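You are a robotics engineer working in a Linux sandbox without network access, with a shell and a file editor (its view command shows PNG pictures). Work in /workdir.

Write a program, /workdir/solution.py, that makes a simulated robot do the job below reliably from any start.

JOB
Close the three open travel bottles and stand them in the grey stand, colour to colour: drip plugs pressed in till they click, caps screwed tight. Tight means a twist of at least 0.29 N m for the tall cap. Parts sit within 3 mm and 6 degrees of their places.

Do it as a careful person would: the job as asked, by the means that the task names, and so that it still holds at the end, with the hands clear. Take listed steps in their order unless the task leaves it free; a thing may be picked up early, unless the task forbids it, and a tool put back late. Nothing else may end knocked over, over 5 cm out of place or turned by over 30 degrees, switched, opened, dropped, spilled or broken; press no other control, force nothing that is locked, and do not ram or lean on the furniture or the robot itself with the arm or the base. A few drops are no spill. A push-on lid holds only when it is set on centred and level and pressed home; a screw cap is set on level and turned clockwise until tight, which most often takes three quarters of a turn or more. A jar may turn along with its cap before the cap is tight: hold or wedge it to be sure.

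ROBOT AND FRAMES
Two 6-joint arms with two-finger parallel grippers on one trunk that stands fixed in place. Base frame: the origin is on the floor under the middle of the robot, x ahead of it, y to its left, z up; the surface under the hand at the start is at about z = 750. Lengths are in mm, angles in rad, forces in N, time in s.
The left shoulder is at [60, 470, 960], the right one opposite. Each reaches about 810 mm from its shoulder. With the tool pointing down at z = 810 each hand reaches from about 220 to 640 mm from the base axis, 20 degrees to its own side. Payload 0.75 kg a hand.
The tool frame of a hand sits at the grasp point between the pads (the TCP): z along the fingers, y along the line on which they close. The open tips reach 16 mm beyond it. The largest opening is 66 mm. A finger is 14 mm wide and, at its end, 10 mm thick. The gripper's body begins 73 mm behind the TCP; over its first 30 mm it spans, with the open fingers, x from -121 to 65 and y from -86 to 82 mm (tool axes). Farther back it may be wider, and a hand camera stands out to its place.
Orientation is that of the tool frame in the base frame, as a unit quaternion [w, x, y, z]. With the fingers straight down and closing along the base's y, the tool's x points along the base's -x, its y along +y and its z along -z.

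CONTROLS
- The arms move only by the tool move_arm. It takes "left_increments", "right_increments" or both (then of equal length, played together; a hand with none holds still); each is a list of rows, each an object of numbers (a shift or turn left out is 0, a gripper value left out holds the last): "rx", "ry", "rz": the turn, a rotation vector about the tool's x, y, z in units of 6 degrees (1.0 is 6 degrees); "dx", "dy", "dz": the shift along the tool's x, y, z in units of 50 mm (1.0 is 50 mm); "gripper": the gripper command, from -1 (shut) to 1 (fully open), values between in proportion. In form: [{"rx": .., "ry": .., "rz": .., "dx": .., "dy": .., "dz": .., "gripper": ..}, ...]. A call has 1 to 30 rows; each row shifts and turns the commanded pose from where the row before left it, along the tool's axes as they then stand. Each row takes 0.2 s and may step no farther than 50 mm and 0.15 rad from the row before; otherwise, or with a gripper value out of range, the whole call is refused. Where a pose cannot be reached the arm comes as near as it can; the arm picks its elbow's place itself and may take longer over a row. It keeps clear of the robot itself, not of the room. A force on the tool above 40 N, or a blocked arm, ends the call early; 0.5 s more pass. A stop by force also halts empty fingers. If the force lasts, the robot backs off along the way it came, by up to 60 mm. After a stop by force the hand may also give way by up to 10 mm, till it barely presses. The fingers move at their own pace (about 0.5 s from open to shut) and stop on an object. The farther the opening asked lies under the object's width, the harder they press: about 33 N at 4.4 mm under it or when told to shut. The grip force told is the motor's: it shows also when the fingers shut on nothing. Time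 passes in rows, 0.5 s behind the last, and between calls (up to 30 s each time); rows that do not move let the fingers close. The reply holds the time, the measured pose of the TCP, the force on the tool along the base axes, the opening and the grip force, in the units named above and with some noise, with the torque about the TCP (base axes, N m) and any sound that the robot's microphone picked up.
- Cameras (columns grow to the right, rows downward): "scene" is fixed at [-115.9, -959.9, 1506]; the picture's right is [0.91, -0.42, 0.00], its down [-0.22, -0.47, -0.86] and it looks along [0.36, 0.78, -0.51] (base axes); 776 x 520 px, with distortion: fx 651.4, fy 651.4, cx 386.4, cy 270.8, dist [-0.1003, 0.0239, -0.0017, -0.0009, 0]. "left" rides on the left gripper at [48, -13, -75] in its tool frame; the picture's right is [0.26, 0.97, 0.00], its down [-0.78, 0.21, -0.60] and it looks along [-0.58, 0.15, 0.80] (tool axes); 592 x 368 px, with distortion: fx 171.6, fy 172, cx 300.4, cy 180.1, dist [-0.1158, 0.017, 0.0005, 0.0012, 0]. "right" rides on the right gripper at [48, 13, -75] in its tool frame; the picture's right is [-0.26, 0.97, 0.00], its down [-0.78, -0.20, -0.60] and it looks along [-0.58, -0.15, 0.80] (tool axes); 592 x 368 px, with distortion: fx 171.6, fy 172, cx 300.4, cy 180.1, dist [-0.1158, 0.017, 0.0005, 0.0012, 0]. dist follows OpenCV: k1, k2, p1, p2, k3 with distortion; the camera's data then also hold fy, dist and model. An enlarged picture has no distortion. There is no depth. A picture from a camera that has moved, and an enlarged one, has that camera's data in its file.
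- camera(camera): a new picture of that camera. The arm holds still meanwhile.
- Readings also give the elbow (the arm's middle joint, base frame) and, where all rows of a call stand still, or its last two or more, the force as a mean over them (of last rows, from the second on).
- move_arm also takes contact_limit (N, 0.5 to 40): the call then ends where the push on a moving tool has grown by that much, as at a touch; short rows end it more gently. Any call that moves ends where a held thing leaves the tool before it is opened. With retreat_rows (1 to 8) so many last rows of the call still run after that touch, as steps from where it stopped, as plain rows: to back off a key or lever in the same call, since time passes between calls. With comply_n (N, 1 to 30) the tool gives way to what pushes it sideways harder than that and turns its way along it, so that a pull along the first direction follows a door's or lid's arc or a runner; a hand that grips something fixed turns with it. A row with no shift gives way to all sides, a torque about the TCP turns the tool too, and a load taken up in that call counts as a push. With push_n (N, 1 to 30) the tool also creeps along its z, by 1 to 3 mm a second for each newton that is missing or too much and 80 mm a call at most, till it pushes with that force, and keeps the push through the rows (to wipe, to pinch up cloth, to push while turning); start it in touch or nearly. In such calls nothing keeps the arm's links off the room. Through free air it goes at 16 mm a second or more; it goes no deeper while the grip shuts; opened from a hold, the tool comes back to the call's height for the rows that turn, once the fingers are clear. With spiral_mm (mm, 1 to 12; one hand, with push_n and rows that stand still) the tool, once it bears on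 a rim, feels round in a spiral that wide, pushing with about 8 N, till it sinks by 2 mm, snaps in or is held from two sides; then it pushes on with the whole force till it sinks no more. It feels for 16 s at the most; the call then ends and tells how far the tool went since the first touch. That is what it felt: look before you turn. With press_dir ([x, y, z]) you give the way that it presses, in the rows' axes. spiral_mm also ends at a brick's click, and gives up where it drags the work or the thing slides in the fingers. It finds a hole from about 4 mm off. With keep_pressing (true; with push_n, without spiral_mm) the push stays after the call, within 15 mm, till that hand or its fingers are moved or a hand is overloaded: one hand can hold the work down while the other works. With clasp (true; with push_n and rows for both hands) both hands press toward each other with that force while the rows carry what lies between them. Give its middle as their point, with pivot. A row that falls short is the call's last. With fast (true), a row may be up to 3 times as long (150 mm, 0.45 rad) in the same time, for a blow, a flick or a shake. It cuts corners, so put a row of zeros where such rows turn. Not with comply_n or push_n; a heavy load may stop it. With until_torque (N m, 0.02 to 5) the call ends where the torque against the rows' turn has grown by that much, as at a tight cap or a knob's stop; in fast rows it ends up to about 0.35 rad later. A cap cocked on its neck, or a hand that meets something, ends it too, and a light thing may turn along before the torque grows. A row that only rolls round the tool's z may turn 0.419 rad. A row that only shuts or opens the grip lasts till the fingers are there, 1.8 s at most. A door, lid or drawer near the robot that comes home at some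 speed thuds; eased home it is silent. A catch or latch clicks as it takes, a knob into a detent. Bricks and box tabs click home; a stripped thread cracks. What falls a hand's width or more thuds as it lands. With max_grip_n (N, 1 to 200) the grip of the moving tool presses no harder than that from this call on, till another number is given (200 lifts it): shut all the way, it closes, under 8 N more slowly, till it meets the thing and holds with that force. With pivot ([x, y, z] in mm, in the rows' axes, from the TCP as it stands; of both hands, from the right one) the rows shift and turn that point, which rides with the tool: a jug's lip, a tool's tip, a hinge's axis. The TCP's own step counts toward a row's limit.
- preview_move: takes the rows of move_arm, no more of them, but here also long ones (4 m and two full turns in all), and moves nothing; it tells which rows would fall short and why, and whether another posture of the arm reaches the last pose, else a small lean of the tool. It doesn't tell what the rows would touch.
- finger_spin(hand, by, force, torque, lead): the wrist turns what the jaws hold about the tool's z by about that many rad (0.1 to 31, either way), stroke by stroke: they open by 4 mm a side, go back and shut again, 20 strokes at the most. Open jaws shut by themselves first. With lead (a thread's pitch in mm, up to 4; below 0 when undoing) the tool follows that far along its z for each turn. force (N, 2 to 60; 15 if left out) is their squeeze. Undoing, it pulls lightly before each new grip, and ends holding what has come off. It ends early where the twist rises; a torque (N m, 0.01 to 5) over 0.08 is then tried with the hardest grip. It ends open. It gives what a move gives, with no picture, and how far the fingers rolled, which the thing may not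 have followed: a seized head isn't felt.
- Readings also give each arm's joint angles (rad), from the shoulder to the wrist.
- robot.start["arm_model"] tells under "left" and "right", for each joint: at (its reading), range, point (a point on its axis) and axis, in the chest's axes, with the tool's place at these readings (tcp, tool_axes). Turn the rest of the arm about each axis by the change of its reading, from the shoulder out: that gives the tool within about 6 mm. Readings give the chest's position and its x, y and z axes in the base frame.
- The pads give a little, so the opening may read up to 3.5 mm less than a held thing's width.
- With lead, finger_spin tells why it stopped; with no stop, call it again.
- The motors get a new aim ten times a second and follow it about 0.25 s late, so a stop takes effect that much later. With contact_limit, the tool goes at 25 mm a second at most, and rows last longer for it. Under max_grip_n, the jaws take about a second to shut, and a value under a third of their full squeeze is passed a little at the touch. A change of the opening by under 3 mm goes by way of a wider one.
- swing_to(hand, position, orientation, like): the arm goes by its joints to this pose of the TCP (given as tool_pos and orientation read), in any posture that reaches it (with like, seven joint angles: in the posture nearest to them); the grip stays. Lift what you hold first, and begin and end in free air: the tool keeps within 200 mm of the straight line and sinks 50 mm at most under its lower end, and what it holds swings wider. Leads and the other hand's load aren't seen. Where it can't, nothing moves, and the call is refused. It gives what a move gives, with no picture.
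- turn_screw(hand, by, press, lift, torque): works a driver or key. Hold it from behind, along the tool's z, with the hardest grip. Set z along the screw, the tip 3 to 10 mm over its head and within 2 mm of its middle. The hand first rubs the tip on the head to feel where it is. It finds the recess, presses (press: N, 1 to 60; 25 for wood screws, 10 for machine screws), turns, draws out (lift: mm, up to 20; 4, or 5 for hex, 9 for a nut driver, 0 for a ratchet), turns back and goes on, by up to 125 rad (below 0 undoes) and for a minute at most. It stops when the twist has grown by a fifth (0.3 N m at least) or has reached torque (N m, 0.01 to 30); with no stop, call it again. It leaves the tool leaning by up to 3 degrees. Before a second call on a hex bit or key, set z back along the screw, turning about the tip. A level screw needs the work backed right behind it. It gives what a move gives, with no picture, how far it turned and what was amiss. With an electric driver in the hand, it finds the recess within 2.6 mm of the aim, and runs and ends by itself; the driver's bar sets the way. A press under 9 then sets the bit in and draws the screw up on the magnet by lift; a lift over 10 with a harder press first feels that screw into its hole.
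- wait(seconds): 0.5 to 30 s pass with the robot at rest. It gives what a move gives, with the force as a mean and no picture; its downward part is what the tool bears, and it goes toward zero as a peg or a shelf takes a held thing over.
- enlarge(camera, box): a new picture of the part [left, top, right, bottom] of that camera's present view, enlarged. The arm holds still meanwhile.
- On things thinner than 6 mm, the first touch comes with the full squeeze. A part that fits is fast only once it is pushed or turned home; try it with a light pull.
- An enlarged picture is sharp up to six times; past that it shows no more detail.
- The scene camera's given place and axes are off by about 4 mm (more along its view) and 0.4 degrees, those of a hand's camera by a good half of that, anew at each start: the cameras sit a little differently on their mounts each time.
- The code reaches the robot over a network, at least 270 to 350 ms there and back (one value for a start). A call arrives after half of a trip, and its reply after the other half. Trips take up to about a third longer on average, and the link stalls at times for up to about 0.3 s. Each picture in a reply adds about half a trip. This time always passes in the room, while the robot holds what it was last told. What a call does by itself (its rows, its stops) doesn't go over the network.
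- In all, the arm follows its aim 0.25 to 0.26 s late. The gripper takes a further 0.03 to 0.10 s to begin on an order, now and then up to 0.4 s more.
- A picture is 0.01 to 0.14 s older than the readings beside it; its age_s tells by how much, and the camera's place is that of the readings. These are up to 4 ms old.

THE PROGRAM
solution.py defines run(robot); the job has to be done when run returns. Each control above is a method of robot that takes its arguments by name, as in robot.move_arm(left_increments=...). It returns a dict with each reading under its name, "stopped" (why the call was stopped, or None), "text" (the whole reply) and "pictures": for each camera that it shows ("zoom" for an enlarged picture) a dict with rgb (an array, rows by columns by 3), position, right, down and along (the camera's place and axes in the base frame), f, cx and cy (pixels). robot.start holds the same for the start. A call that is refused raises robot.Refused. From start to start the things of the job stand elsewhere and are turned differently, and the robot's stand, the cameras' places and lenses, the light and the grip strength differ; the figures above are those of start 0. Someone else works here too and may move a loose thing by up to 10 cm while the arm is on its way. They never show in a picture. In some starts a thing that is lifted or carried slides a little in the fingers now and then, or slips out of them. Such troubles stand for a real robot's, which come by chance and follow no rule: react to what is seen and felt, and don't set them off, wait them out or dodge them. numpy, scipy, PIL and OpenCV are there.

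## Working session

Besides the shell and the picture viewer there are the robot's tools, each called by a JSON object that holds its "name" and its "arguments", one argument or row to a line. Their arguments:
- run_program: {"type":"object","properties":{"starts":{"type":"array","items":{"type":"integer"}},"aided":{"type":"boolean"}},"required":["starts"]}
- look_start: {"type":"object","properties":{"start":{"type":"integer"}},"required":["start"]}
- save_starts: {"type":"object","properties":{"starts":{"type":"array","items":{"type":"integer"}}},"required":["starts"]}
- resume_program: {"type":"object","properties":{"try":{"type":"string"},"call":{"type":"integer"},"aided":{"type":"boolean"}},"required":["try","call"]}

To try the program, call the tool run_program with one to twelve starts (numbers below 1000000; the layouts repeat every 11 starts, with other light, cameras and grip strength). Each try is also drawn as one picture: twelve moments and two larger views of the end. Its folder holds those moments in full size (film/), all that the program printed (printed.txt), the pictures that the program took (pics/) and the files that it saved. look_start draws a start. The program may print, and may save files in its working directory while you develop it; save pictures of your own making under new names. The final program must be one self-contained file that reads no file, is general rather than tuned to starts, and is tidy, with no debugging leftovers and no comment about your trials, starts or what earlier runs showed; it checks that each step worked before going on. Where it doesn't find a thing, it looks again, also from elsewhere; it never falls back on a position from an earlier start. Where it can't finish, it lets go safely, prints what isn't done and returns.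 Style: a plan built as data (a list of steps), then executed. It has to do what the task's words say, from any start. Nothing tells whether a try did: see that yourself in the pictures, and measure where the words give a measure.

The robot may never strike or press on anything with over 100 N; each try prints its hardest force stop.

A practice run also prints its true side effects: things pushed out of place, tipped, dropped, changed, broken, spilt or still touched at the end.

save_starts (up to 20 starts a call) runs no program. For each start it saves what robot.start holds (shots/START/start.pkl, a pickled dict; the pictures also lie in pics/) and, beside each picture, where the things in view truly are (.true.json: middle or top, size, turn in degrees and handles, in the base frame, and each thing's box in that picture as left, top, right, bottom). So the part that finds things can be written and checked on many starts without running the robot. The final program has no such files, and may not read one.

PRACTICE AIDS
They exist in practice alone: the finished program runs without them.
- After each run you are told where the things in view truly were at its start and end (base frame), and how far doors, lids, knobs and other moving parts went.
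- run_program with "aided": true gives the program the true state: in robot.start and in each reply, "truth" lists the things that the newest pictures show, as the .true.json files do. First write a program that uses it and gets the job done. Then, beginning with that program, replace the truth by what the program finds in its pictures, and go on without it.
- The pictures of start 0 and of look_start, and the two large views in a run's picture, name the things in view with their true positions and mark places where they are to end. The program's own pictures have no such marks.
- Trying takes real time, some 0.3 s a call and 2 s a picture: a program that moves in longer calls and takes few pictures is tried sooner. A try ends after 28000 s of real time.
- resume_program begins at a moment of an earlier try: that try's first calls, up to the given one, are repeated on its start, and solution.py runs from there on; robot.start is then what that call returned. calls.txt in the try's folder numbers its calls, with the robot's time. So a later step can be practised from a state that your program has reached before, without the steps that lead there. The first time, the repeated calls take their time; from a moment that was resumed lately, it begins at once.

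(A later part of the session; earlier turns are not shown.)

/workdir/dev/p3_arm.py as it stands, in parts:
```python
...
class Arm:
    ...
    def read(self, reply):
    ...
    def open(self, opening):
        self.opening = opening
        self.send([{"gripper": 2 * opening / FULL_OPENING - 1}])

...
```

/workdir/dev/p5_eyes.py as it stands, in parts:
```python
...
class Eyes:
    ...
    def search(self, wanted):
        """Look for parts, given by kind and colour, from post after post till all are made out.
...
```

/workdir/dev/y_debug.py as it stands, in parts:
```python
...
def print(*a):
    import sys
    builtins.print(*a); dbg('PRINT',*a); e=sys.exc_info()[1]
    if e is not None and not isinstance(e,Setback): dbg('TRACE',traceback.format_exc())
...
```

{"name": "run_program", "arguments": {
  "starts": [64,66,67,68,69,70,71,72,73,74,75,76],
  "aided": true
}}

```text
start 64: the program ran to its end; ended at 1302 s after 800 calls; force stops 0; side effects: none; picture: runs/020_start64/film.png
truly, at the start (base frame, mm): blue-banded bottle middle [577.0, 123.0, 796.0], turned -132.0 degrees; pink-banded bottle middle [362.0, 310.0, 796.0], turned -84.0 degrees; green-banded bottle middle [544.0, 270.0, 796.0], turned 147.0 degrees; drip plug middle [518.0, 66.0, 767.0], turned -14.0 degrees; tall cap middle [468.0, 82.0, 772.0], turned 12.0 degrees; drip plug middle [344.0, -207.0, 759.0], turned 9.0 degrees; tall cap middle [618.0, -183.0, 766.0], turned 50.0 degrees; drip plug middle [604.0, -2.0, 761.0], turned -81.0 degrees; tall cap middle [479.0, -269.0, 766.0], turned 164.0 degrees; bottle stand middle [398.0, 39.0, 769.0], turned -90.0 degrees; bottle board middle [433.0, 29.0, 758.0], turned -90.0 degrees
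truly, at the end (base frame, mm): blue-banded bottle middle [403.0, 104.0, 808.0], turned -147.0 degrees; pink-banded bottle middle [402.0, 43.0, 808.0], turned -113.0 degrees; green-banded bottle middle [402.0, -16.0, 808.0], turned 103.0 degrees; tall cap middle [403.0, 104.0, 856.0], turned -123.0 degrees; tall cap middle [402.0, 43.0, 856.0], turned -10.0 degrees; tall cap middle [402.0, -16.0, 856.0], turned 111.0 degrees; bottle brush middle [428.0, -495.0, 812.0], turned -90.0 degrees; washed cap middle [361.0, -495.0, 767.0], turned -90.0 degrees; washed cap middle [361.0, -435.0, 767.0], turned -90.0 degrees; washed cap middle [361.0, -555.0, 767.0], turned -90.0 degrees; lens box middle [358.0, 535.0, 759.0], turned -86.0 degrees; short peg middle [468.0, -450.0, 780.0], turned -90.0 degrees; short peg middle [468.0, -540.0, 780.0], turned -90.0 degrees; peg board middle [453.0, -495.0, 764.0], turned -90.0 degrees; wipes box middle [463.0, 530.0, 758.0], turned -95.0 degrees; long peg middle [543.0, -495.0, 795.0], turned -90.0 degrees
All three bottles are closed and stand in their holes.

start 66: the program ran to its end; ended at 1280 s after 792 calls; force stops 0; side effects: none; picture: runs/020_start66/film.png
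truly, at the start (base frame, mm): blue-banded bottle middle [559.0, -31.0, 796.0], turned 63.0 degrees; pink-banded bottle middle [459.0, 182.0, 802.0], turned 126.0 degrees; green-banded bottle middle [384.0, 176.0, 802.0], turned 137.0 degrees; drip plug middle [404.0, -187.0, 768.0], turned 160.0 degrees; tall cap middle [284.0, 272.0, 766.0], turned -178.0 degrees; drip plug middle [480.0, -15.0, 767.0], turned 162.0 degrees; tall cap middle [434.0, -137.0, 772.0], turned 139.0 degrees; drip plug middle [449.0, 99.0, 767.0], turned -168.0 degrees; tall cap middle [318.0, -265.0, 764.0], turned -2.0 degrees; bottle stand middle [348.0, -11.0, 769.0], turned -90.0 degrees; bottle board middle [383.0, -21.0, 758.0], turned -90.0 degrees
truly, at the end (base frame, mm): blue-banded bottle middle [348.0, 46.0, 808.0], turned -73.0 degrees; pink-banded bottle middle [349.0, -14.0, 808.0], turned 97.0 degrees; green-banded bottle middle [350.0, -74.0, 808.0], turned 122.0 degrees; tall cap middle [348.0, 46.0, 856.0], turned 61.0 degrees; tall cap middle [349.0, -14.0, 856.0], turned 80.0 degrees; tall cap middle [350.0, -74.0, 856.0], turned -47.0 degrees; bottle brush middle [378.0, -545.0, 812.0], turned -90.0 degrees; washed cap middle [311.0, -485.0, 767.0], turned -90.0 degrees; short peg middle [418.0, -500.0, 780.0], turned -90.0 degrees; washed cap middle [311.0, -545.0, 767.0], turned -90.0 degrees; lens box middle [308.0, 485.0, 759.0], turned -86.0 degrees; long peg middle [493.0, -485.0, 795.0], turned -90.0 degrees; wipes box middle [413.0, 480.0, 758.0], turned -95.0 degrees; long peg middle [493.0, -545.0, 795.0], turned -90.0 degrees; short peg middle [418.0, -590.0, 780.0], turned -90.0 degrees; peg board middle [403.0, -545.0, 764.0], turned -90.0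 degrees
Setback while trying to press the green drip plug in till it clicks: the green plug is not where it was
All three bottles are closed and stand in their holes.

start 67: the program ran to its end; ended at 1254 s after 786 calls; force stops 0; side effects: none; picture: runs/020_start67/film.png
truly, at the start (base frame, mm): blue-banded bottle middle [399.0, 142.0, 796.0], turned 174.0 degrees; pink-banded bottle middle [437.0, -260.0, 802.0], turned -65.0 degrees; green-banded bottle middle [546.0, -169.0, 802.0], turned -29.0 degrees; drip plug middle [447.0, -361.0, 759.0], turned -141.0 degrees; tall cap middle [589.0, -53.0, 766.0], turned -98.0 degrees; drip plug middle [458.0, -42.0, 767.0], turned 66.0 degrees; tall cap middle [313.0, -300.0, 772.0], turned 130.0 degrees; drip plug middle [330.0, -152.0, 767.0], turned -41.0 degrees; tall cap middle [455.0, 64.0, 772.0], turned -22.0 degrees; bottle stand middle [398.0, -111.0, 769.0], turned -90.0 degrees; bottle board middle [433.0, -121.0, 758.0], turned -90.0 degrees; lens box middle [358.0, 385.0, 759.0], turned -86.0 degrees; wipes box middle [463.0, 380.0, 758.0], turned -95.0 degrees
truly, at the end (base frame, mm): blue-banded bottle middle [401.0, -54.0, 808.0], turned 161.0 degrees; pink-banded bottle middle [401.0, -115.0, 808.0], turned -50.0 degrees; green-banded bottle middle [400.0, -174.0, 808.0], turned -16.0 degrees; tall cap middle [401.0, -54.0, 856.0], turned -158.0 degrees; tall cap middle [401.0, -115.0, 856.0], turned 56.0 degrees; tall cap middle [400.0, -174.0, 856.0], turned -106.0 degrees; bottle brush middle [428.0, -645.0, 812.0], turned -90.0 degrees; lens box middle [358.0, 385.0, 759.0], turned -86.0 degrees; washed cap middle [361.0, -585.0, 767.0], turned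 -90.0 degrees; wipes box middle [463.0, 380.0, 758.0], turned -95.0 degrees; short peg middle [468.0, -600.0, 780.0], turned -90.0 degrees; washed cap middle [361.0, -645.0, 767.0], turned -90.0 degrees; long peg middle [543.0, -585.0, 795.0], turned -90.0 degrees; peg board middle [453.0, -645.0, 764.0], turned -90.0 degrees; washed cap middle [361.0, -705.0, 767.0], turned -90.0 degrees; long peg middle [543.0, -645.0, 795.0], turned -90.0 degrees
All three bottles are closed and stand in their holes.

start 68: the program ran to its end; ended at 1186 s after 756 calls; force stops 0; side effects: none; picture: runs/020_start68/film.png
truly, at the start (base frame, mm): blue-banded bottle middle [423.0, 88.0, 802.0], turned 103.0 degrees; pink-banded bottle middle [513.0, 137.0, 802.0], turned -147.0 degrees; green-banded bottle middle [585.0, -68.0, 796.0], turned 155.0 degrees; drip plug middle [638.0, -265.0, 761.0], turned -88.0 degrees; tall cap middle [459.0, -116.0, 772.0], turned -99.0 degrees; drip plug middle [498.0, -182.0, 767.0], turned 104.0 degrees; tall cap middle [586.0, 31.0, 766.0], turned 61.0 degrees; drip plug middle [412.0, -359.0, 761.0], turned -115.0 degrees; tall cap middle [295.0, -86.0, 770.0], turned -10.0 degrees; bottle stand middle [398.0, -61.0, 769.0], turned -90.0 degrees; bottle board middle [433.0, -71.0, 758.0], turned -90.0 degrees; lens box middle [358.0, 435.0, 759.0], turned -86.0 degrees; wipes box middle [463.0, 430.0, 758.0], turned -95.0 degrees
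truly, at the end (base frame, mm): blue-banded bottle middle [400.0, -4.0, 808.0], turned 85.0 degrees; pink-banded bottle middle [400.0, -64.0, 808.0], turned -160.0 degrees; green-banded bottle middle [400.0, -124.0, 808.0], turned 128.0 degrees; tall cap middle [400.0, -4.0, 856.0], turned 78.0 degrees; tall cap middle [400.0, -64.0, 856.0], turned -43.0 degrees; tall cap middle [400.0, -124.0, 856.0], turned -91.0 degrees; bottle brush middle [428.0, -595.0, 812.0], turned -90.0 degrees; washed cap middle [361.0, -535.0, 767.0], turned -90.0 degrees; lens box middle [358.0, 435.0, 759.0], turned -86.0 degrees; washed cap middle [361.0, -595.0, 767.0], turned -90.0 degrees; short peg middle [468.0, -550.0, 780.0], turned -90.0 degrees; wipes box middle [463.0, 430.0, 758.0], turned -95.0 degrees; long peg middle [543.0, -535.0, 795.0], turned -90.0 degrees; washed cap middle [361.0, -655.0, 767.0], turned -90.0 degrees; peg board middle [453.0, -595.0, 764.0], turned -90.0 degrees; short peg middle [468.0, -640.0, 780.0], turned -90.0 degrees
All three bottles are closed and stand in their holes.

start 69: the program ran to its end; ended at 1325 s after 781 calls; force stops 0; side effects: none; picture: runs/020_start69/film.png
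truly, at the start (base frame, mm): blue-banded bottle middle [598.0, 108.0, 796.0], turned 38.0 degrees; pink-banded bottle middle [451.0, 97.0, 802.0], turned -117.0 degrees; green-banded bottle middle [520.0, 33.0, 802.0], turned 36.0 degrees; drip plug middle [467.0, -188.0, 767.0], turned -25.0 degrees; tall cap middle [297.0, -17.0, 770.0], turned -76.0 degrees; drip plug middle [278.0, -130.0, 759.0], turned -119.0 degrees; tall cap middle [583.0, -206.0, 766.0], turned 97.0 degrees; drip plug middle [332.0, -307.0, 759.0], turned -172.0 degrees; tall cap middle [513.0, -30.0, 772.0], turned -148.0 degrees; bottle stand middle [398.0, -61.0, 769.0], turned -90.0 degrees; bottle board middle [433.0, -71.0, 758.0], turned -90.0 degrees; washed cap middle [361.0, -535.0, 767.0], turned -90.0 degrees
truly, at the end (base frame, mm): blue-banded bottle middle [399.0, -4.0, 808.0], turned 11.0 degrees; pink-banded bottle middle [399.0, -64.0, 808.0], turned -161.0 degrees; green-banded bottle middle [399.0, -123.0, 808.0], turned -14.0 degrees; tall cap middle [399.0, -4.0, 856.0], turned 144.0 degrees; tall cap middle [399.0, -64.0, 856.0], turned 34.0 degrees; tall cap middle [399.0, -123.0, 856.0], turned 131.0 degrees; bottle brush middle [428.0, -595.0, 812.0], turned -90.0 degrees; washed cap middle [361.0, -535.0, 767.0], turned -90.0 degrees; lens box middle [358.0, 435.0, 759.0], turned -86.0 degrees; washed cap middle [361.0, -595.0, 767.0], turned -90.0 degrees; short peg middle [468.0, -550.0, 780.0], turned -90.0 degrees; wipes box middle [463.0, 430.0, 758.0], turned -95.0 degrees; long peg middle [543.0, -535.0, 795.0], turned -90.0 degrees; washed cap middle [361.0, -655.0, 767.0], turned -90.0 degrees; peg board middle [453.0, -595.0, 764.0], turned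 -90.0 degrees; short peg middle [468.0, -640.0, 780.0], turned -90.0 degrees
All three bottles are closed and stand in their holes.

start 70: the program ran to its end; ended at 1368 s after 846 calls; force stops 0; side effects: none; picture: runs/020_start70/film.png
truly, at the start (base frame, mm): blue-banded bottle middle [439.0, 163.0, 796.0], turned -116.0 degrees; pink-banded bottle middle [644.0, -90.0, 796.0], turned 123.0 degrees; green-banded bottle middle [596.0, 128.0, 796.0], turned -35.0 degrees; drip plug middle [526.0, -396.0, 761.0], turned -110.0 degrees; tall cap middle [362.0, 115.0, 766.0], turned -76.0 degrees; drip plug middle [625.0, 8.0, 761.0], turned 39.0 degrees; tall cap middle [325.0, -109.0, 764.0], turned -80.0 degrees; drip plug middle [559.0, -194.0, 767.0], turned 75.0 degrees; tall cap middle [326.0, 14.0, 764.0], turned 82.0 degrees; lens box middle [408.0, 385.0, 759.0], turned -86.0 degrees; bottle stand middle [448.0, -111.0, 769.0], turned -90.0 degrees; wipes box middle [513.0, 380.0, 758.0], turned -95.0 degrees; bottle board middle [483.0, -121.0, 758.0], turned -90.0 degrees
truly, at the end (base frame, mm): blue-banded bottle middle [449.0, -54.0, 808.0], turned -167.0 degrees; pink-banded bottle middle [450.0, -114.0, 808.0], turned 60.0 degrees; green-banded bottle middle [450.0, -173.0, 808.0], turned -46.0 degrees; tall cap middle [449.0, -54.0, 856.0], turned 130.0 degrees; tall cap middle [450.0, -114.0, 856.0], turned -36.0 degrees; tall cap middle [450.0, -173.0, 856.0], turned 50.0 degrees; lens box middle [408.0, 385.0, 759.0], turned -86.0 degrees; washed cap middle [411.0, -585.0, 767.0], turned -90.0 degrees; washed cap middle [411.0, -645.0, 767.0], turned -90.0 degrees; wipes box middle [513.0, 380.0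, 758.0], turned -95.0 degrees; short peg middle [518.0, -600.0, 780.0], turned -90.0 degrees; washed cap middle [411.0, -705.0, 767.0], turned -90.0 degrees; long peg middle [593.0, -585.0, 795.0], turned -90.0 degrees; peg board middle [503.0, -645.0, 764.0], turned -90.0 degrees; long peg middle [593.0, -645.0, 795.0], turned -90.0 degrees
Setback while trying to set the green cap on its bottle: the right arm has no clear way
Setback while trying to move the green bottle to its own hole: the green bottle has slid out of its grip
Setback while trying to stand the pink bottle in its hole: the pink bottle has slid out of its grip
All three bottles are closed and stand in their holes.

start 71: the program ran to its end; ended at 1574 s after 1148 calls; force stops 0; side effects: spilled 18 ml or g; something was spilt; picture: runs/020_start71/film.png
truly, at the start (base frame, mm): blue-banded bottle middle [327.0, 251.0, 802.0], turned -156.0 degrees; pink-banded bottle middle [615.0, 145.0, 796.0], turned 13.0 degrees; green-banded bottle middle [339.0, 349.0, 796.0], turned -149.0 degrees; drip plug middle [330.0, 129.0, 767.0], turned -94.0 degrees; tall cap middle [594.0, 40.0, 764.0], turned 88.0 degrees; drip plug middle [328.0, -25.0, 767.0], turned 60.0 degrees; tall cap middle [501.0, 97.0, 772.0], turned 66.0 degrees; drip plug middle [458.0, 4.0, 767.0], turned -23.0 degrees; tall cap middle [495.0, -72.0, 772.0], turned 55.0 degrees; bottle stand middle [398.0, 89.0, 769.0], turned -90.0 degrees; bottle board middle [433.0, 79.0, 758.0], turned -90.0 degrees; washed cap middle [361.0, -385.0, 767.0], turned -90.0 degrees
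truly, at the end (base frame, mm): blue-banded bottle middle [400.0, 151.0, 808.0], turned -162.0 degrees; pink-banded bottle middle [611.0, 84.0, 768.0], turned -4.0 degrees; green-banded bottle middle [399.0, 31.0, 808.0], turned -176.0 degrees; tall cap middle [400.0, 151.0, 856.0], turned -107.0 degrees; drip plug middle [329.0, -24.0, 767.0], turned 60.0 degrees; tall cap middle [502.0, 98.0, 772.0], turned 65.0 degrees; tall cap middle [399.0, 31.0, 856.0], turned -41.0 degrees; bottle brush middle [428.0, -445.0, 812.0], turned -90.0 degrees; washed cap middle [361.0, -445.0, 767.0], turned -90.0 degrees; washed cap middle [361.0, -505.0, 767.0], turned -90.0 degrees; washed cap middle [361.0, -385.0, 767.0], turned -90.0 degrees; short peg middle [468.0, -490.0, 780.0], turned -90.0 degrees; short peg middle [468.0, -400.0, 780.0], turned -90.0 degrees; lens box middle [358.0, 585.0, 759.0], turned -86.0 degrees; peg board middle [453.0, -445.0, 764.0], turned -90.0 degrees; long peg middle [543.0, -445.0, 795.0], turned -90.0 degrees
Setback while trying to stand the pink bottle in its hole: the left arm was stopped: stopped in row 4 (left hand): the held thing left the tool; the commanded pose is now the measured one
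Setback while trying to stand the pink bottle in its hole: no grip brings the pink bottle to its place
Setback while trying to stand the pink bottle in its hole: no grip brings the pink bottle to its place
Setback while trying to stand the pink bottle in its hole: no grip brings the pink bottle to its place
Setback while trying to stand the pink bottle in its hole: no grip brings the pink bottle to its place
Setback while trying to stand the pink bottle in its hole: no grip brings the pink bottle to its place
Setback while trying to stand the pink bottle in its hole: no grip brings the pink bottle to its place
Setback while trying to stand the pink bottle in its hole: no grip brings the pink bottle to its place
Setback while trying to stand the pink bottle in its hole: no grip brings the pink bottle to its place
Setback while trying to stand the pink bottle in its hole: no grip brings the pink bottle to its place
Not done: stand the pink bottle in its hole
Not done: press the pink drip plug in till it clicks
Not done: set the pink cap on its bottle
Not done: screw the pink cap tight

start 72: the program ran to its end; ended at 1366 s after 848 calls; force stops 0; side effects: none; picture: runs/020_start72/film.png
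truly, at the start (base frame, mm): blue-banded bottle middle [626.0, 81.0, 796.0], turned 8.0 degrees; pink-banded bottle middle [524.0, 276.0, 802.0], turned -111.0 degrees; green-banded bottle middle [460.0, 298.0, 802.0], turned 115.0 degrees; drip plug middle [284.0, 259.0, 761.0], turned 180.0 degrees; tall cap middle [486.0, -132.0, 766.0], turned 108.0 degrees; drip plug middle [568.0, -9.0, 764.0], turned -61.0 degrees; tall cap middle [290.0, 81.0, 766.0], turned -6.0 degrees; drip plug middle [550.0, 123.0, 767.0], turned 137.0 degrees; tall cap middle [539.0, -149.0, 766.0], turned -18.0 degrees; washed cap middle [361.0, -335.0, 767.0], turned -90.0 degrees; bottle stand middle [398.0, 139.0, 769.0], turned -90.0 degrees; short peg middle [468.0, -350.0, 780.0], turned -90.0 degrees; bottle brush middle [428.0, -395.0, 812.0], turned -90.0 degrees; long peg middle [543.0, -335.0, 795.0], turned -90.0 degrees; bottle board middle [433.0, 129.0, 758.0], turned -90.0 degrees; washed cap middle [361.0, -395.0, 767.0], turned -90.0 degrees
truly, at the end (base frame, mm): blue-banded bottle middle [401.0, 201.0, 808.0], turned 16.0 degrees; pink-banded bottle middle [401.0, 141.0, 808.0], turned -169.0 degrees; green-banded bottle middle [401.0, 81.0, 808.0], turned 63.0 degrees; tall cap middle [401.0, 201.0, 856.0], turned 113.0 degrees; tall cap middle [401.0, 141.0, 856.0], turned -80.0 degrees; tall cap middle [401.0, 81.0, 856.0], turned -61.0 degrees; bottle brush middle [428.0, -395.0, 812.0], turned -90.0 degrees; washed cap middle [361.0, -455.0, 767.0], turned -90.0 degrees; washed cap middle [361.0, -395.0, 767.0], turned -90.0 degrees; short peg middle [468.0, -440.0, 780.0], turned -90.0 degrees; washed cap middle [361.0, -335.0, 767.0], turned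 -90.0 degrees; short peg middle [468.0, -350.0, 780.0], turned -90.0 degrees; peg board middle [453.0, -395.0, 764.0], turned -90.0 degrees; long peg middle [543.0, -455.0, 795.0], turned -90.0 degrees; lens box middle [358.0, 635.0, 759.0], turned -86.0 degrees; long peg middle [543.0, -395.0, 795.0], turned -90.0 degrees
All three bottles are closed and stand in their holes.

start 73: the program ran to its end; ended at 1569 s after 1009 calls; force stops 0; side effects: none; picture: runs/020_start73/film.png
truly, at the start (base frame, mm): blue-banded bottle middle [463.0, -363.0, 796.0], turned 142.0 degrees; pink-banded bottle middle [646.0, 8.0, 796.0], turned -3.0 degrees; green-banded bottle middle [365.0, 83.0, 802.0], turned 87.0 degrees; drip plug middle [332.0, 14.0, 759.0], turned -156.0 degrees; tall cap middle [589.0, -220.0, 772.0], turned 177.0 degrees; drip plug middle [619.0, 93.0, 764.0], turned 50.0 degrees; tall cap middle [425.0, -302.0, 766.0], turned 98.0 degrees; drip plug middle [507.0, -18.0, 767.0], turned -176.0 degrees; tall cap middle [633.0, -85.0, 766.0], turned 8.0 degrees; lens box middle [408.0, 435.0, 759.0], turned -86.0 degrees; wipes box middle [513.0, 430.0, 758.0], turned -95.0 degrees; washed cap middle [411.0, -535.0, 767.0], turned -90.0 degrees; bottle brush middle [478.0, -595.0, 812.0], turned -90.0 degrees; short peg middle [518.0, -550.0, 780.0], turned -90.0 degrees; washed cap middle [411.0, -595.0, 767.0], turned -90.0 degrees; bottle stand middle [448.0, -61.0, 769.0], turned -90.0 degrees
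truly, at the end (base frame, mm): blue-banded bottle middle [449.0, -3.0, 808.0], turned -163.0 degrees; pink-banded bottle middle [449.0, -62.0, 808.0], turned -44.0 degrees; green-banded bottle middle [449.0, -122.0, 808.0], turned 42.0 degrees; tall cap middle [449.0, -3.0, 856.0], turned 97.0 degrees; tall cap middle [449.0, -62.0, 856.0], turned 59.0 degrees; tall cap middle [449.0, -122.0, 856.0], turned -58.0 degrees; bottle brush middle [478.0, -595.0, 812.0], turned -90.0 degrees; washed cap middle [411.0, -535.0, 767.0], turned -90.0 degrees; lens box middle [408.0, 435.0, 759.0], turned -86.0 degrees; washed cap middle [411.0, -595.0, 767.0], turned -90.0 degrees; short peg middle [518.0, -550.0, 780.0], turned -90.0 degrees; wipes box middle [513.0, 430.0, 758.0], turned -95.0 degrees; washed cap middle [411.0, -655.0, 767.0], turned -90.0 degrees; peg board middle [503.0, -595.0, 764.0], turned -90.0 degrees; long peg middle [593.0, -535.0, 795.0], turned -90.0 degrees; short peg middle [518.0, -640.0, 780.0], turned -90.0 degrees
All three bottles are closed and stand in their holes.

start 74: the program ran to its end; ended at 1170 s after 723 calls; force stops 0; side effects: none; picture: runs/020_start74/film.png
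truly, at the start (base frame, mm): blue-banded bottle middle [496.0, 173.0, 802.0], turned -158.0 degrees; pink-banded bottle middle [587.0, -118.0, 796.0], turned 1.0 degrees; green-banded bottle middle [331.0, 263.0, 796.0], turned 8.0 degrees; drip plug middle [312.0, -137.0, 767.0], turned 0.0 degrees; tall cap middle [324.0, -4.0, 772.0], turned -61.0 degrees; drip plug middle [517.0, -296.0, 761.0], turned 75.0 degrees; tall cap middle [536.0, 61.0, 772.0], turned 56.0 degrees; drip plug middle [519.0, -75.0, 767.0], turned 125.0 degrees; tall cap middle [314.0, -184.0, 772.0], turned -105.0 degrees; bottle stand middle [398.0, -11.0, 769.0], turned -90.0 degrees; bottle board middle [433.0, -21.0, 758.0], turned -90.0 degrees; lens box middle [358.0, 485.0, 759.0], turned -86.0 degrees; wipes box middle [463.0, 480.0, 758.0], turned -95.0 degrees; washed cap middle [361.0, -485.0, 767.0], turned -90.0 degrees
truly, at the end (base frame, mm): blue-banded bottle middle [399.0, 47.0, 808.0], turned 171.0 degrees; pink-banded bottle middle [400.0, -13.0, 808.0], turned -88.0 degrees; green-banded bottle middle [400.0, -72.0, 808.0], turned -100.0 degrees; tall cap middle [399.0, 47.0, 856.0], turned 174.0 degrees; tall cap middle [400.0, -13.0, 856.0], turned -54.0 degrees; tall cap middle [400.0, -72.0, 856.0], turned 169.0 degrees; bottle brush middle [428.0, -545.0, 812.0], turned -90.0 degrees; washed cap middle [361.0, -485.0, 767.0], turned -90.0 degrees; washed cap middle [361.0, -545.0, 767.0], turned -90.0 degrees; short peg middle [468.0, -500.0, 780.0], turned -90.0 degrees; washed cap middle [361.0, -605.0, 767.0], turned -90.0 degrees; short peg middle [468.0, -590.0, 780.0], turned -90.0 degrees; peg board middle [453.0, -545.0, 764.0], turned -90.0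 degrees; long peg middle [543.0, -485.0, 795.0], turned -90.0 degrees; long peg middle [543.0, -545.0, 795.0], turned -90.0 degrees; long peg middle [543.0, -605.0, 795.0], turned -90.0 degrees
All three bottles are closed and stand in their holes.

start 75: the program ran to its end; ended at 1551 s after 943 calls; force stops 0; side effects: none; picture: runs/020_start75/film.png
truly, at the start (base frame, mm): blue-banded bottle middle [577.0, 123.0, 796.0], turned -132.0 degrees; pink-banded bottle middle [361.0, 311.0, 796.0], turned -84.0 degrees; green-banded bottle middle [544.0, 270.0, 796.0], turned 147.0 degrees; drip plug middle [518.0, 66.0, 767.0], turned -14.0 degrees; tall cap middle [468.0, 82.0, 772.0], turned 12.0 degrees; drip plug middle [344.0, -207.0, 759.0], turned 9.0 degrees; tall cap middle [618.0, -183.0, 766.0], turned 50.0 degrees; drip plug middle [604.0, -1.0, 761.0], turned -81.0 degrees; tall cap middle [479.0, -269.0, 766.0], turned 164.0 degrees; bottle stand middle [398.0, 39.0, 769.0], turned -90.0 degrees; bottle board middle [433.0, 29.0, 758.0], turned -90.0 degrees; lens box middle [358.0, 535.0, 759.0], turned -86.0 degrees; wipes box middle [463.0, 530.0, 758.0], turned -95.0 degrees
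truly, at the end (base frame, mm): blue-banded bottle middle [401.0, 101.0, 808.0], turned -149.0 degrees; pink-banded bottle middle [401.0, 42.0, 808.0], turned -135.0 degrees; green-banded bottle middle [401.0, -19.0, 808.0], turned 79.0 degrees; tall cap middle [401.0, 101.0, 856.0], turned -125.0 degrees; tall cap middle [401.0, 42.0, 856.0], turned -16.0 degrees; tall cap middle [401.0, -19.0, 856.0], turned 105.0 degrees; bottle brush middle [428.0, -495.0, 812.0], turned -90.0 degrees; washed cap middle [361.0, -435.0, 767.0], turned -90.0 degrees; washed cap middle [361.0, -495.0, 767.0], turned -90.0 degrees; washed cap middle [361.0, -555.0, 767.0], turned -90.0 degrees; short peg middle [468.0, -450.0, 780.0], turned -90.0 degrees; lens box middle [358.0, 535.0, 759.0], turned -86.0 degrees; short peg middle [468.0, -540.0, 780.0], turned -90.0 degrees; peg board middle [453.0, -495.0, 764.0], turned -90.0 degrees; wipes box middle [463.0, 530.0, 758.0], turned -95.0 degrees; long peg middle [543.0, -435.0, 795.0], turned -90.0 degrees
Setback while trying to screw the blue cap tight: the blue bottle is not where it was
Setback while trying to screw the blue cap tight: the blue bottle is not where it was
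Setback while trying to screw the blue cap tight: the blue bottle is not where it was
Setback while trying to stand the pink bottle in its hole: no grip brings the pink bottle to its place
All three bottles are closed and stand in their holes.

start 76: the program ran to its end; ended at 1301 s after 809 calls; force stops 0; side effects: none; picture: runs/020_start76/film.png
truly, at the start (base frame, mm): blue-banded bottle middle [593.0, -108.0, 796.0], turned -132.0 degrees; pink-banded bottle middle [535.0, 229.0, 802.0], turned 144.0 degrees; green-banded bottle middle [540.0, 77.0, 802.0], turned 129.0 degrees; drip plug middle [414.0, -110.0, 759.0], turned -34.0 degrees; tall cap middle [463.0, 21.0, 772.0], turned 98.0 degrees; drip plug middle [518.0, 175.0, 767.0], turned 97.0 degrees; tall cap middle [465.0, 94.0, 772.0], turned 67.0 degrees; drip plug middle [498.0, -103.0, 759.0], turned -17.0 degrees; tall cap middle [316.0, 29.0, 772.0], turned -57.0 degrees; washed cap middle [361.0, -335.0, 767.0], turned -90.0 degrees; bottle brush middle [428.0, -395.0, 812.0], turned -90.0 degrees; short peg middle [468.0, -350.0, 780.0], turned -90.0 degrees; long peg middle [543.0, -335.0, 795.0], turned -90.0 degrees; bottle stand middle [398.0, 139.0, 769.0], turned -90.0 degrees; washed cap middle [361.0, -395.0, 767.0], turned -90.0 degrees; bottle board middle [433.0, 129.0, 758.0], turned -90.0 degrees
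truly, at the end (base frame, mm): blue-banded bottle middle [401.0, 198.0, 808.0], turned -135.0 degrees; pink-banded bottle middle [401.0, 139.0, 808.0], turned 91.0 degrees; green-banded bottle middle [401.0, 79.0, 808.0], turned -148.0 degrees; tall cap middle [401.0, 198.0, 856.0], turned 6.0 degrees; tall cap middle [401.0, 139.0, 856.0], turned -46.0 degrees; tall cap middle [401.0, 79.0, 856.0], turned -176.0 degrees; bottle brush middle [428.0, -395.0, 812.0], turned -90.0 degrees; washed cap middle [361.0, -455.0, 767.0], turned -90.0 degrees; washed cap middle [361.0, -395.0, 767.0], turned -90.0 degrees; short peg middle [468.0, -440.0, 780.0], turned -90.0 degrees; washed cap middle [361.0, -335.0, 767.0], turned -90.0 degrees; short peg middle [468.0, -350.0, 780.0], turned -90.0 degrees; peg board middle [453.0, -395.0, 764.0], turned -90.0 degrees; long peg middle [543.0, -455.0, 795.0], turned -90.0 degrees; long peg middle [543.0, -395.0, 795.0], turned -90.0 degrees; drip tray middle [370.0, -675.0, 761.0], turned -90.0 degrees
All three bottles are closed and stand in their holes.
```

```bash
cd /workdir/runs; grep -v "  rec " 020_start71/debug.txt | awk '/STEP stand the pink/,/no grip brings/' | cut -c1-200 | head -50; grep -n "load\|>>" 020_start71/debug.txt | grep -v REFUSED | cut -c1-170
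```

```text
[328 552] STEP stand the pink bottle in its hole
[331 552] SEARCH [('plug', 'pink')]
[333 559]      swing l ok 326 d 0.01 [ 296.4  291.2 1090.8] 
[337 566]      swing r ok 46 d 0.68 [306.  133.3 946.8] 
[345 570]    found the pink plug at [312.1  -8.7 767.5] tilt 0.0 az -116 | err [ 0.7 -0.8  0.5] tilt 0 yaw 60
[345 570] PLAN toward_seat the pink bottle left g30 lean 30 hd -30 c 0.0+0.3 to [386.8 101.5 762. ] g30 sweep 0 []
[346 581]   go  close_in
[347 586]       go l n17 z 869.4 e [-0.4 -0.7 -1. ] [-0.2 -0.1  0.2] F [-4.8  2.5  0.2]
[349 587]   fit l 0.89 d [0.3 0.8 0.2] the pink bottle at [606.  146.9 796.2] tilt 0.3 az -1 | err [-0.2 -0.2  0.2] tilt 0 yaw 13
[350 590]       go l n7 z 819.8 e [ 1.3 -0.7  0.2] [-0.2 -0.2 -0. ] F [-5.5  3.1  1.2]
[351 590]   fit l 0.88 d [ 0.2 -0.2 -0.2] the pink bottle at [606.2 146.7 796. ] tilt 0.5 az -8 | err [-0.  -0.4 -0. ] tilt 0 yaw 13
[352 591]       go l n2 z 812.7 e [-0.5 -0.2  0.4] [-0.3  0.1  0.1] F [-5.7  3.   1.8]
[353 593]       go l n2 z 806.7 e [-0.9 -0.1  0. ] [ 0.   0.1 -0.3] F [-5.7  3.4  1.3]
[354 595]     shut l 33.7 28.1
[356 597]   load 0.86/3 dfoot [ 6.6  0.6 14.4] dtilt 1.4 w 33.1 the pink bottle at [604.3 146.6 823.1] tilt 0.3 az -177 | err [-0.9 -0.6  1.1] tilt 1 yaw 17
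[358 602]    >>  stopped in row 4 (left hand): the held thing left the tool; the commanded pose is now the measured one
[358 602] PRINT Setback while trying to stand the pink bottle in its hole: the left arm was stopped: stopped in row 4 (left hand): the held thing left the tool; the commanded pose is now the measured 
[360 604]   go  let_go
[362 606]      swing l ok 50 d 0.00 [603.3 145.  903. ] 
[363 609]       go l n7 z 951.3 e [-0.2 -0.4 -0.7] [-0.3 -0.1 -0. ] F [ 0.5 -1.  -2.3]
[364 614] SEARCH [('bottle', 'pink')]
[405 641]    found the pink bottle at [599.2  85.5 767.5] tilt 90.0 az -96 | err [-0.1 -0.8 -0.5] tilt 90 yaw -4
[408 641] PRINT Setback while trying to stand the pink bottle in its hole: no grip brings the pink bottle to its place
50:[131 241]   load 1.00/1 dfoot [0.3 0.7 0. ] dtilt 0.5 w 33.9 the blue bottle at [322.1 265.9 849.4] tilt 1.0 az -11 | err [0.5 0.3 0.4] tilt 0 yaw -156
51:[133 244]   load 1.00/1 dfoot [0.1 0.1 0. ] dtilt 0.1 w 33.9 the blue bottle at [389.9 162.8 855.8] tilt 0.8 az -132 | err [ 0.1  0.5 -0.2] tilt 1 yaw -156
94:[177 307]   load 0.88/1 dfoot [-0.2  0.3 -0.8] dtilt 0.8 w 11.6 the blue plug at [407.5 153.7 892.3] tilt 1.2 az 140 | err [0.2 0.1 0.3] tilt 0 yaw -122
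108:[187 320]    >> snap 
130:[207 362]   load 0.96/1 dfoot [-0.8  0.4 -0.9] dtilt 0.9 w 27.5 the blue cap at [465.  239.1 811.3] tilt 89.6 az -164 | err [ 0.6 -0.8 -0.7] tilt 90 yaw -71
149:[230 405]   load 1.00/1 dfoot [-0.2  0.6 -0.6] dtilt 0.8 w 27.1 the blue cap at [380.  148.  897.1] tilt 1.5 az -66 | err [1.1 0.  0.1] tilt 3 yaw -10
257:[356 597]   load 0.86/3 dfoot [ 6.6  0.6 14.4] dtilt 1.4 w 33.1 the pink bottle at [604.3 146.6 823.1] tilt 0.3 az -177 | err [-0.9 -0.6  1.1] tilt 1 yaw 17
258:[358 602]    >>  stopped in row 4 (left hand): the held thing left the tool; the commanded pose is now the measured one
381:[931 1251]   load 1.00/1 dfoot [ 0.9  0.1 -0.1] dtilt 0.2 w 34.2 the green bottle at [339.4 362.7 843.2] tilt 0.9 az 7 | err [ 1.1 -0.4  0.2] tilt 0 yaw -149
382:[935 1260]   load 1.00/1 dfoot [0. 0. 0.] dtilt 0.0 w 34.2 the green bottle at [384.2  39.3 854.5] tilt 0.2 az 25 | err [ 0.5 -0.3  0.5] tilt 0 yaw -165
395:[947 1275]   load 1.00/1 dfoot [ 0. -0. -0.] dtilt 0.0 w 34.2 the green bottle at [384.8  41.7 857.7] tilt 0.1 az 42 | err [-1.1 -0.4  0.7] tilt 0 yaw -165
435:[989 1339]   load 0.65/8 dfoot [-0.9 -0.9 -2.1] dtilt 1.4 w 11.5 the green plug at [392.5  53.6 889.6] tilt 0.1 az 176 | err [-1.  -1.2  0.6] tilt 8 yaw -55
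451:[999 1352]    >> snap 
469:[1020 1382]   load 1.00/1 dfoot [-1.4 -0.3  0.1] dtilt 0.4 w 27.7 the green cap at [398.4  49.6 899.3] tilt 0.2 az 40 | err [-0.9 -0.9 -0.7] tilt 1 yaw 55
```

```bash
cd /workdir/runs; grep  "load\|>>\|PRINT" 020_start70/debug.txt | grep -v REFUSED | cut -c1-150; head -3 020_start71/calls.txt | cut -c1-300
```

```text
[139 266]   load 1.00/1 dfoot [-1.5 -0.1  0.8] dtilt 0.4 w 33.8 the green bottle at [594.3 126.4 839.4] tilt 0.2 az 135 | err [-0.7 -1.4 -2.6] tilt 0 
[142 272]   load 0.97/1 dfoot [ 0.4 -0.1  0.1] dtilt 0.5 w 33.4 the green bottle at [ 448.2 -111.7  854.2] tilt 0.4 az 51 | err [-0.4 -1.1  0.2] tilt 
[183 338]   load 0.92/1 dfoot [ 0.4 -0.1 -0.5] dtilt 0.4 w 11.4 the green plug at [ 460.  -102.5  893.2] tilt 0.4 az -117 | err [ 1.9  1.3 -0.8] tilt 
[198 358]    >> snap 
[205 363] PRINT Setback while trying to set the green cap on its bottle: the right arm has no clear way
[225 409]   load 0.96/1 dfoot [ 0.3 -0.2 -0. ] dtilt 0.6 w 26.9 the green cap at [ 461.  -136.8  899.7] tilt 0.7 az -54 | err [ 1.9  0.9 -0.3] tilt 1 
[352 608] PRINT Setback while trying to move the green bottle to its own hole: the green bottle has slid out of its grip
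[370 638]   load 0.97/1 dfoot [-0.1  0.   0.1] dtilt 0.2 w 33.3 the green bottle at [ 447.  -111.6  853.9] tilt 0.6 az -6 | err [ 1.9  1.2 -0.1] tilt 
[372 641]   load 0.92/1 dfoot [ 0.1 -0.   0. ] dtilt 0.1 w 33.3 the green bottle at [ 444.8 -171.9  855.8] tilt 0.3 az -53 | err [1.8 1.8 0.8] tilt 0 
[416 703] PRINT Setback while trying to stand the pink bottle in its hole: the pink bottle has slid out of its grip
[436 737]   load 1.00/1 dfoot [-0.2 -0.2  1. ] dtilt 0.3 w 32.7 the pink bottle at [650.7 -85.  844. ] tilt 0.4 az 30 | err [-0.   0.1 -1. ] tilt 0 ya
[439 742]   load 1.00/1 dfoot [ 0.4 -0.1 -0.4] dtilt 0.4 w 32.7 the pink bottle at [ 447.9 -113.5  855.3] tilt 0.9 az -46 | err [ 0.  -0.2 -0.7] tilt 
[473 794]   load 0.98/1 dfoot [-1.3 -0.4  0. ] dtilt 0.5 w 11.4 the pink plug at [ 447.1 -111.6  893. ] tilt 0.4 az 20 | err [-1.5 -0.4 -1. ] tilt 0 y
[494 823]    >> snap 
[515 862]   load 0.98/1 dfoot [-0.5 -0.2 -0. ] dtilt 0.5 w 27.0 the pink cap at [ 460.1 -139.4  902.2] tilt 1.0 az 158 | err [0.3 0.7 0.2] tilt 1 yaw 
[650 1068]   load 0.98/1 dfoot [-0.4 -0.   0.7] dtilt 0.4 w 33.5 the blue bottle at [435.9 161.6 841.1] tilt 1.0 az -23 | err [ 1.2 -1.1 -1.9] tilt 0 
[653 1073]   load 0.88/1 dfoot [0.4 0.  0.1] dtilt 0.3 w 33.5 the blue bottle at [446.5 -49.7 854.1] tilt 1.1 az -67 | err [-0.7 -0.5 -0.9] tilt 0 yaw
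[695 1139]   load 0.93/1 dfoot [-0.6 -0.2 -0.1] dtilt 0.4 w 11.4 the blue plug at [461.3 -42.2 891.2] tilt 0.5 az -125 | err [-0.1  3.1 -0.8] tilt 0 y
[716 1167]    >> snap 
[738 1201]   load 1.00/1 dfoot [-0.1 -0.3 -0.3] dtilt 0.1 w 27.4 the blue cap at [449.3 -51.5 902.8] tilt 0.2 az -78 | err [ 0.9  2.8 -0.2] tilt 1 yaw
[846 1368] PRINT All three bottles are closed and stand in their holes.
1 1.7 s swing_to
2 4.0 s swing_to
3 4.3 s enlarge
```

```bash
cd /workdir/runs; for d in 013* 014* 015* 016* 017* 020*; do [ -f $d/debug.txt ] || continue; python3 - $d <<'E'
import sys,re
d=sys.argv[1]; L=open(d+'/debug.txt').read().split('\n'); last=''; n=0; out=[]
for l in L:
    if ' shut ' in l: last=l.split('shut')[1].strip(); lt=l.split(']')[0]+']'
    m=re.search(r'load ([\d.]+)\S* dfoot \[([^\]]*)\] dtilt ([\d.]+) w ([\d.]+) (the \w+ \w+).*err \[([^\]]*)\]',l)
    if m:
        v=[float(x) for x in m[2].split()]; e=[float(x) for x in m[6].split()]
        if max(map(abs,v))>4.5 or 6<e[2]<60: out.append(f"{l.split(']')[0]}] {m[5]} share {m[1]} d{v} dt {m[3]} w {m[4]} errz {e[2]} (shut {lt} {last})")
    if 'slid out' in l or 'slipped' in l or ('>>' in l and 'left the tool' in l): out.append(l[:12]+'..'+l[-70:]+f' (shut {lt} {last})')
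if out: print(d); print('\n'.join('   '+o for o in out[:7]))
E
done | cut -c1-190
```

```text
014_start14
   [173 308] the green plug share 0.90 d[-7.3, -0.5, -1.9] dt 1.3 w 11.5 errz -1.0 (shut [169 297] r 11.4 33.3)
014_start17
   [289 456] the blue bottle share 0.58 d[2.4, -0.1, 5.3] dt 3.0 w 33.0 errz -1.9 (shut [129 230] l 33.3 32.8)
014_start20
   [322 535]   ..e held thing left the tool; the commanded pose is now the measured one (shut [320 530] l 33.9 32.7)
   [400 667] the pink plug share 1.00 d[-5.7, 0.1, -3.1] dt 1.6 w 11.3 errz -1.8 (shut [397 658] r 11.2 32.3)
015_start25
   [154 296] the green plug share 0.91 d[-0.1, -0.2, -4.6] dt 0.8 w 20.7 errz -0.7 (shut [151 290] r 20.7 30.8)
   [349 640] the pink bottle share 0.92 d[7.9, 0.1, 14.2] dt 1.0 w 33.5 errz 1.5 (shut [346 635] l 34.0 30.8)
015_start26
   [988 1579] the green cap share 0.07 d[0.0, 0.0, 0.0] dt 0.0 w 65.9 errz 43.5 (shut [727 1210] r 27.6 33.0)
   [994 1588] the green cap share 0.10 d[0.0, 0.0, 0.0] dt 0.0 w 65.9 errz 41.9 (shut [727 1210] r 27.6 33.0)
   [1000 1598] the green cap share 0.09 d[0.0, 0.0, 0.0] dt 0.0 w 65.9 errz 44.4 (shut [727 1210] r 27.6 33.0)
   [1047 1660] the green cap share 0.06 d[0.0, 0.0, 0.0] dt 0.0 w 65.9 errz 42.8 (shut [727 1210] r 27.6 33.0)
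   [1053 1669] the green cap share 0.09 d[0.0, 0.0, 0.0] dt 0.0 w 65.9 errz 43.1 (shut [727 1210] r 27.6 33.0)
   [1059 1678] the green cap share 0.09 d[0.0, 0.0, 0.0] dt 0.0 w 65.9 errz 42.7 (shut [727 1210] r 27.6 33.0)
   [1107 1742] the green cap share 0.07 d[0.0, 0.0, 0.0] dt 0.0 w 65.9 errz 44.7 (shut [727 1210] r 27.6 33.0)
015_start31
   [603 957] the green bottle share 1.00 d[-0.1, -0.3, 6.4] dt 1.2 w 33.1 errz 0.2 (shut [598 946] l 33.3 33.1)
017_start26
   [437 807] PR..ottle to its own hole: the green bottle has slipped out of the fingers (shut [436 805] r 34.0 33.3)
017_start50
   [330 539] the blue bottle share 0.62 d[-13.7, -0.2, -1.0] dt 16.9 w 32.9 errz 16.7 (shut [327 534] l 34.0 32.8)
   [346 562] PR..bottle to its own hole: the blue bottle has slipped out of the fingers (shut [327 534] l 34.0 32.8)
020_start70
   [352 608] PR..reen bottle to its own hole: the green bottle has slid out of its grip (shut [348 602] r 34.0 33.1)
   [416 703] PR.. the pink bottle in its hole: the pink bottle has slid out of its grip (shut [408 691] r 33.8 33.1)
020_start71
   [356 597] the pink bottle share 0.86 d[6.6, 0.6, 14.4] dt 1.4 w 33.1 errz 1.1 (shut [354 595] l 33.7 28.1)
   [358 602]   ..e held thing left the tool; the commanded pose is now the measured one (shut [354 595] l 33.7 28.1)
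```

```bash
cd /workdir/runs; grep -B6 -A6 "left the tool" 014_start20/debug.txt | cut -c1-170 | head -22; sed -n 318,324p 014_start20/calls.txt; sed -n 353,360p 020_start71/calls.txt; grep -A12 "load 0.92 dfoot \[ 7.9\|\[349 640\]" 015_start25/debug.txt | grep -v "   go" | cut -c1-170 | head -8; grep -n "measures = (" ../dev/old/v1[57]/p6_grips.py | head
```

```text
[315 522]   fit l 1.00 d [ 0.  -0.9 -0.7] the pink bottle at [371.4 324.7 795.3] tilt 0.6 az 5 | err [ 0.9 -0.6 -0.7] tilt 0 yaw -84
[316 525]       go l n7 z 826.6 e [-1.8  0.1  0. ] [ 0.2  0.1 -0.5] F [0.  0.3 1.6]
[317 525]   fit l 1.00 d [-0.1 -0.   0.6] the pink bottle at [371.3 324.6 795.9] tilt 0.5 az 16 | err [ 0.7 -0.6 -0.1] tilt 0 yaw -84
[318 527]       go l n2 z 819.2 e [-0.4  0.  -0.9] [-0.1  0.2 -0.1] F [ 1.4 -0.8  1.5]
[319 529]       go l n2 z 814.4 e [-0.3 -0.1 -0. ] [ 0.1  0.2 -0. ] F [-0.1 -1.2  1.6]
[320 530]     shut l 33.9 32.7
[322 535]    >>  stopped in row 6 (left hand): the held thing left the tool; the commanded pose is now the measured one
[322 535] PRINT Setback while trying to stand the pink bottle in its hole: the left arm was stopped: stopped in row 6 (left hand): the held thing left the tool; the comma
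[325 539]      swing l ok 28 d 0.00 [374.9 321.4 955.7] 
[326 542] SEARCH [('bottle', 'pink')]
[336 553]   rec [ 616.9 -165.5  804. ] 0.08 n=3 the pink bottle at [ 618.2 -167.2  793.8] tilt 0.2 az 71 | err [ 254.3 -482.7   -2.2] tilt 0 yaw -58
[338 553]   rec [ 349.7 -193.6  804. ] 0.09 n=2 the pink bottle at [ 356.  -200.3  796.4] tilt 0.1 az 39 | err [  -7.6 -517.7    0.4] tilt 0 yaw -58
[341 553]   rec [368.5 316.3 804. ] 1.00 n=3 the pink bottle at [368.3 317.7 795.8] tilt 0.3 az 57 | err [ 0.8  0.4 -0.2] tilt 0 yaw -58
[341 553]    found the pink bottle at [368.3 317.7 796. ] tilt 0.0 az 0 | err [0.8 0.4 0. ] tilt 0 yaw -58
318 527.3 s move_arm
319 528.6 s move_arm
320 530.1 s move_arm
321 532.3 s move_arm
322 534.9 s move_arm
323 536.3 s wait
324 537.7 s wait
353 592.8 s move_arm
354 594.7 s move_arm
355 596.9 s move_arm
356 597.2 s enlarge
357 599.0 s move_arm
358 601.7 s move_arm
359 603.0 s wait
360 604.3 s wait
[349 640]   load 0.92/5 dfoot [ 7.9  0.1 14.2] dtilt 1.0 w 33.5 the pink bottle at [396.1 -58.6 833.5] tilt 0.7 az 96 | err [-0.1  0.6  1.5] tilt 0 yaw -110
[350 640]   seat [396.4 -61.7 762. ] stand [396.4 -61.7] 89.8
../dev/old/v15/p6_grips.py:41:            measures = (56, 8 + 5 * np.sin(slant), slant, 52, 34)
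../dev/old/v15/p6_grips.py:43:            measures = (21, 8, slant, 46, 27.6)
../dev/old/v15/p6_grips.py:45:            measures = (10.7 + 4 * np.cos(slant) + 7.3 * np.sin(slant), 4, slant, 28, NOZZLE_WIDTH)
../dev/old/v15/p6_grips.py:47:            measures = (8.8, 5, slant, 38, FLANGE_WIDTH)
../dev/old/v17/p6_grips.py:41:            measures = (56, 8 + 5 * np.sin(slant), slant, 52, 34)
../dev/old/v17/p6_grips.py:43:            measures = (21, 8, slant, 46, 27.6)
../dev/old/v17/p6_grips.py:45:            measures = (10.7 + 4 * np.cos(slant) + 7.3 * np.sin(slant), 4, slant, 28, NOZZLE_WIDTH)
../dev/old/v17/p6_grips.py:47:            measures = (8.8, 5, slant, 38, FLANGE_WIDTH)
```

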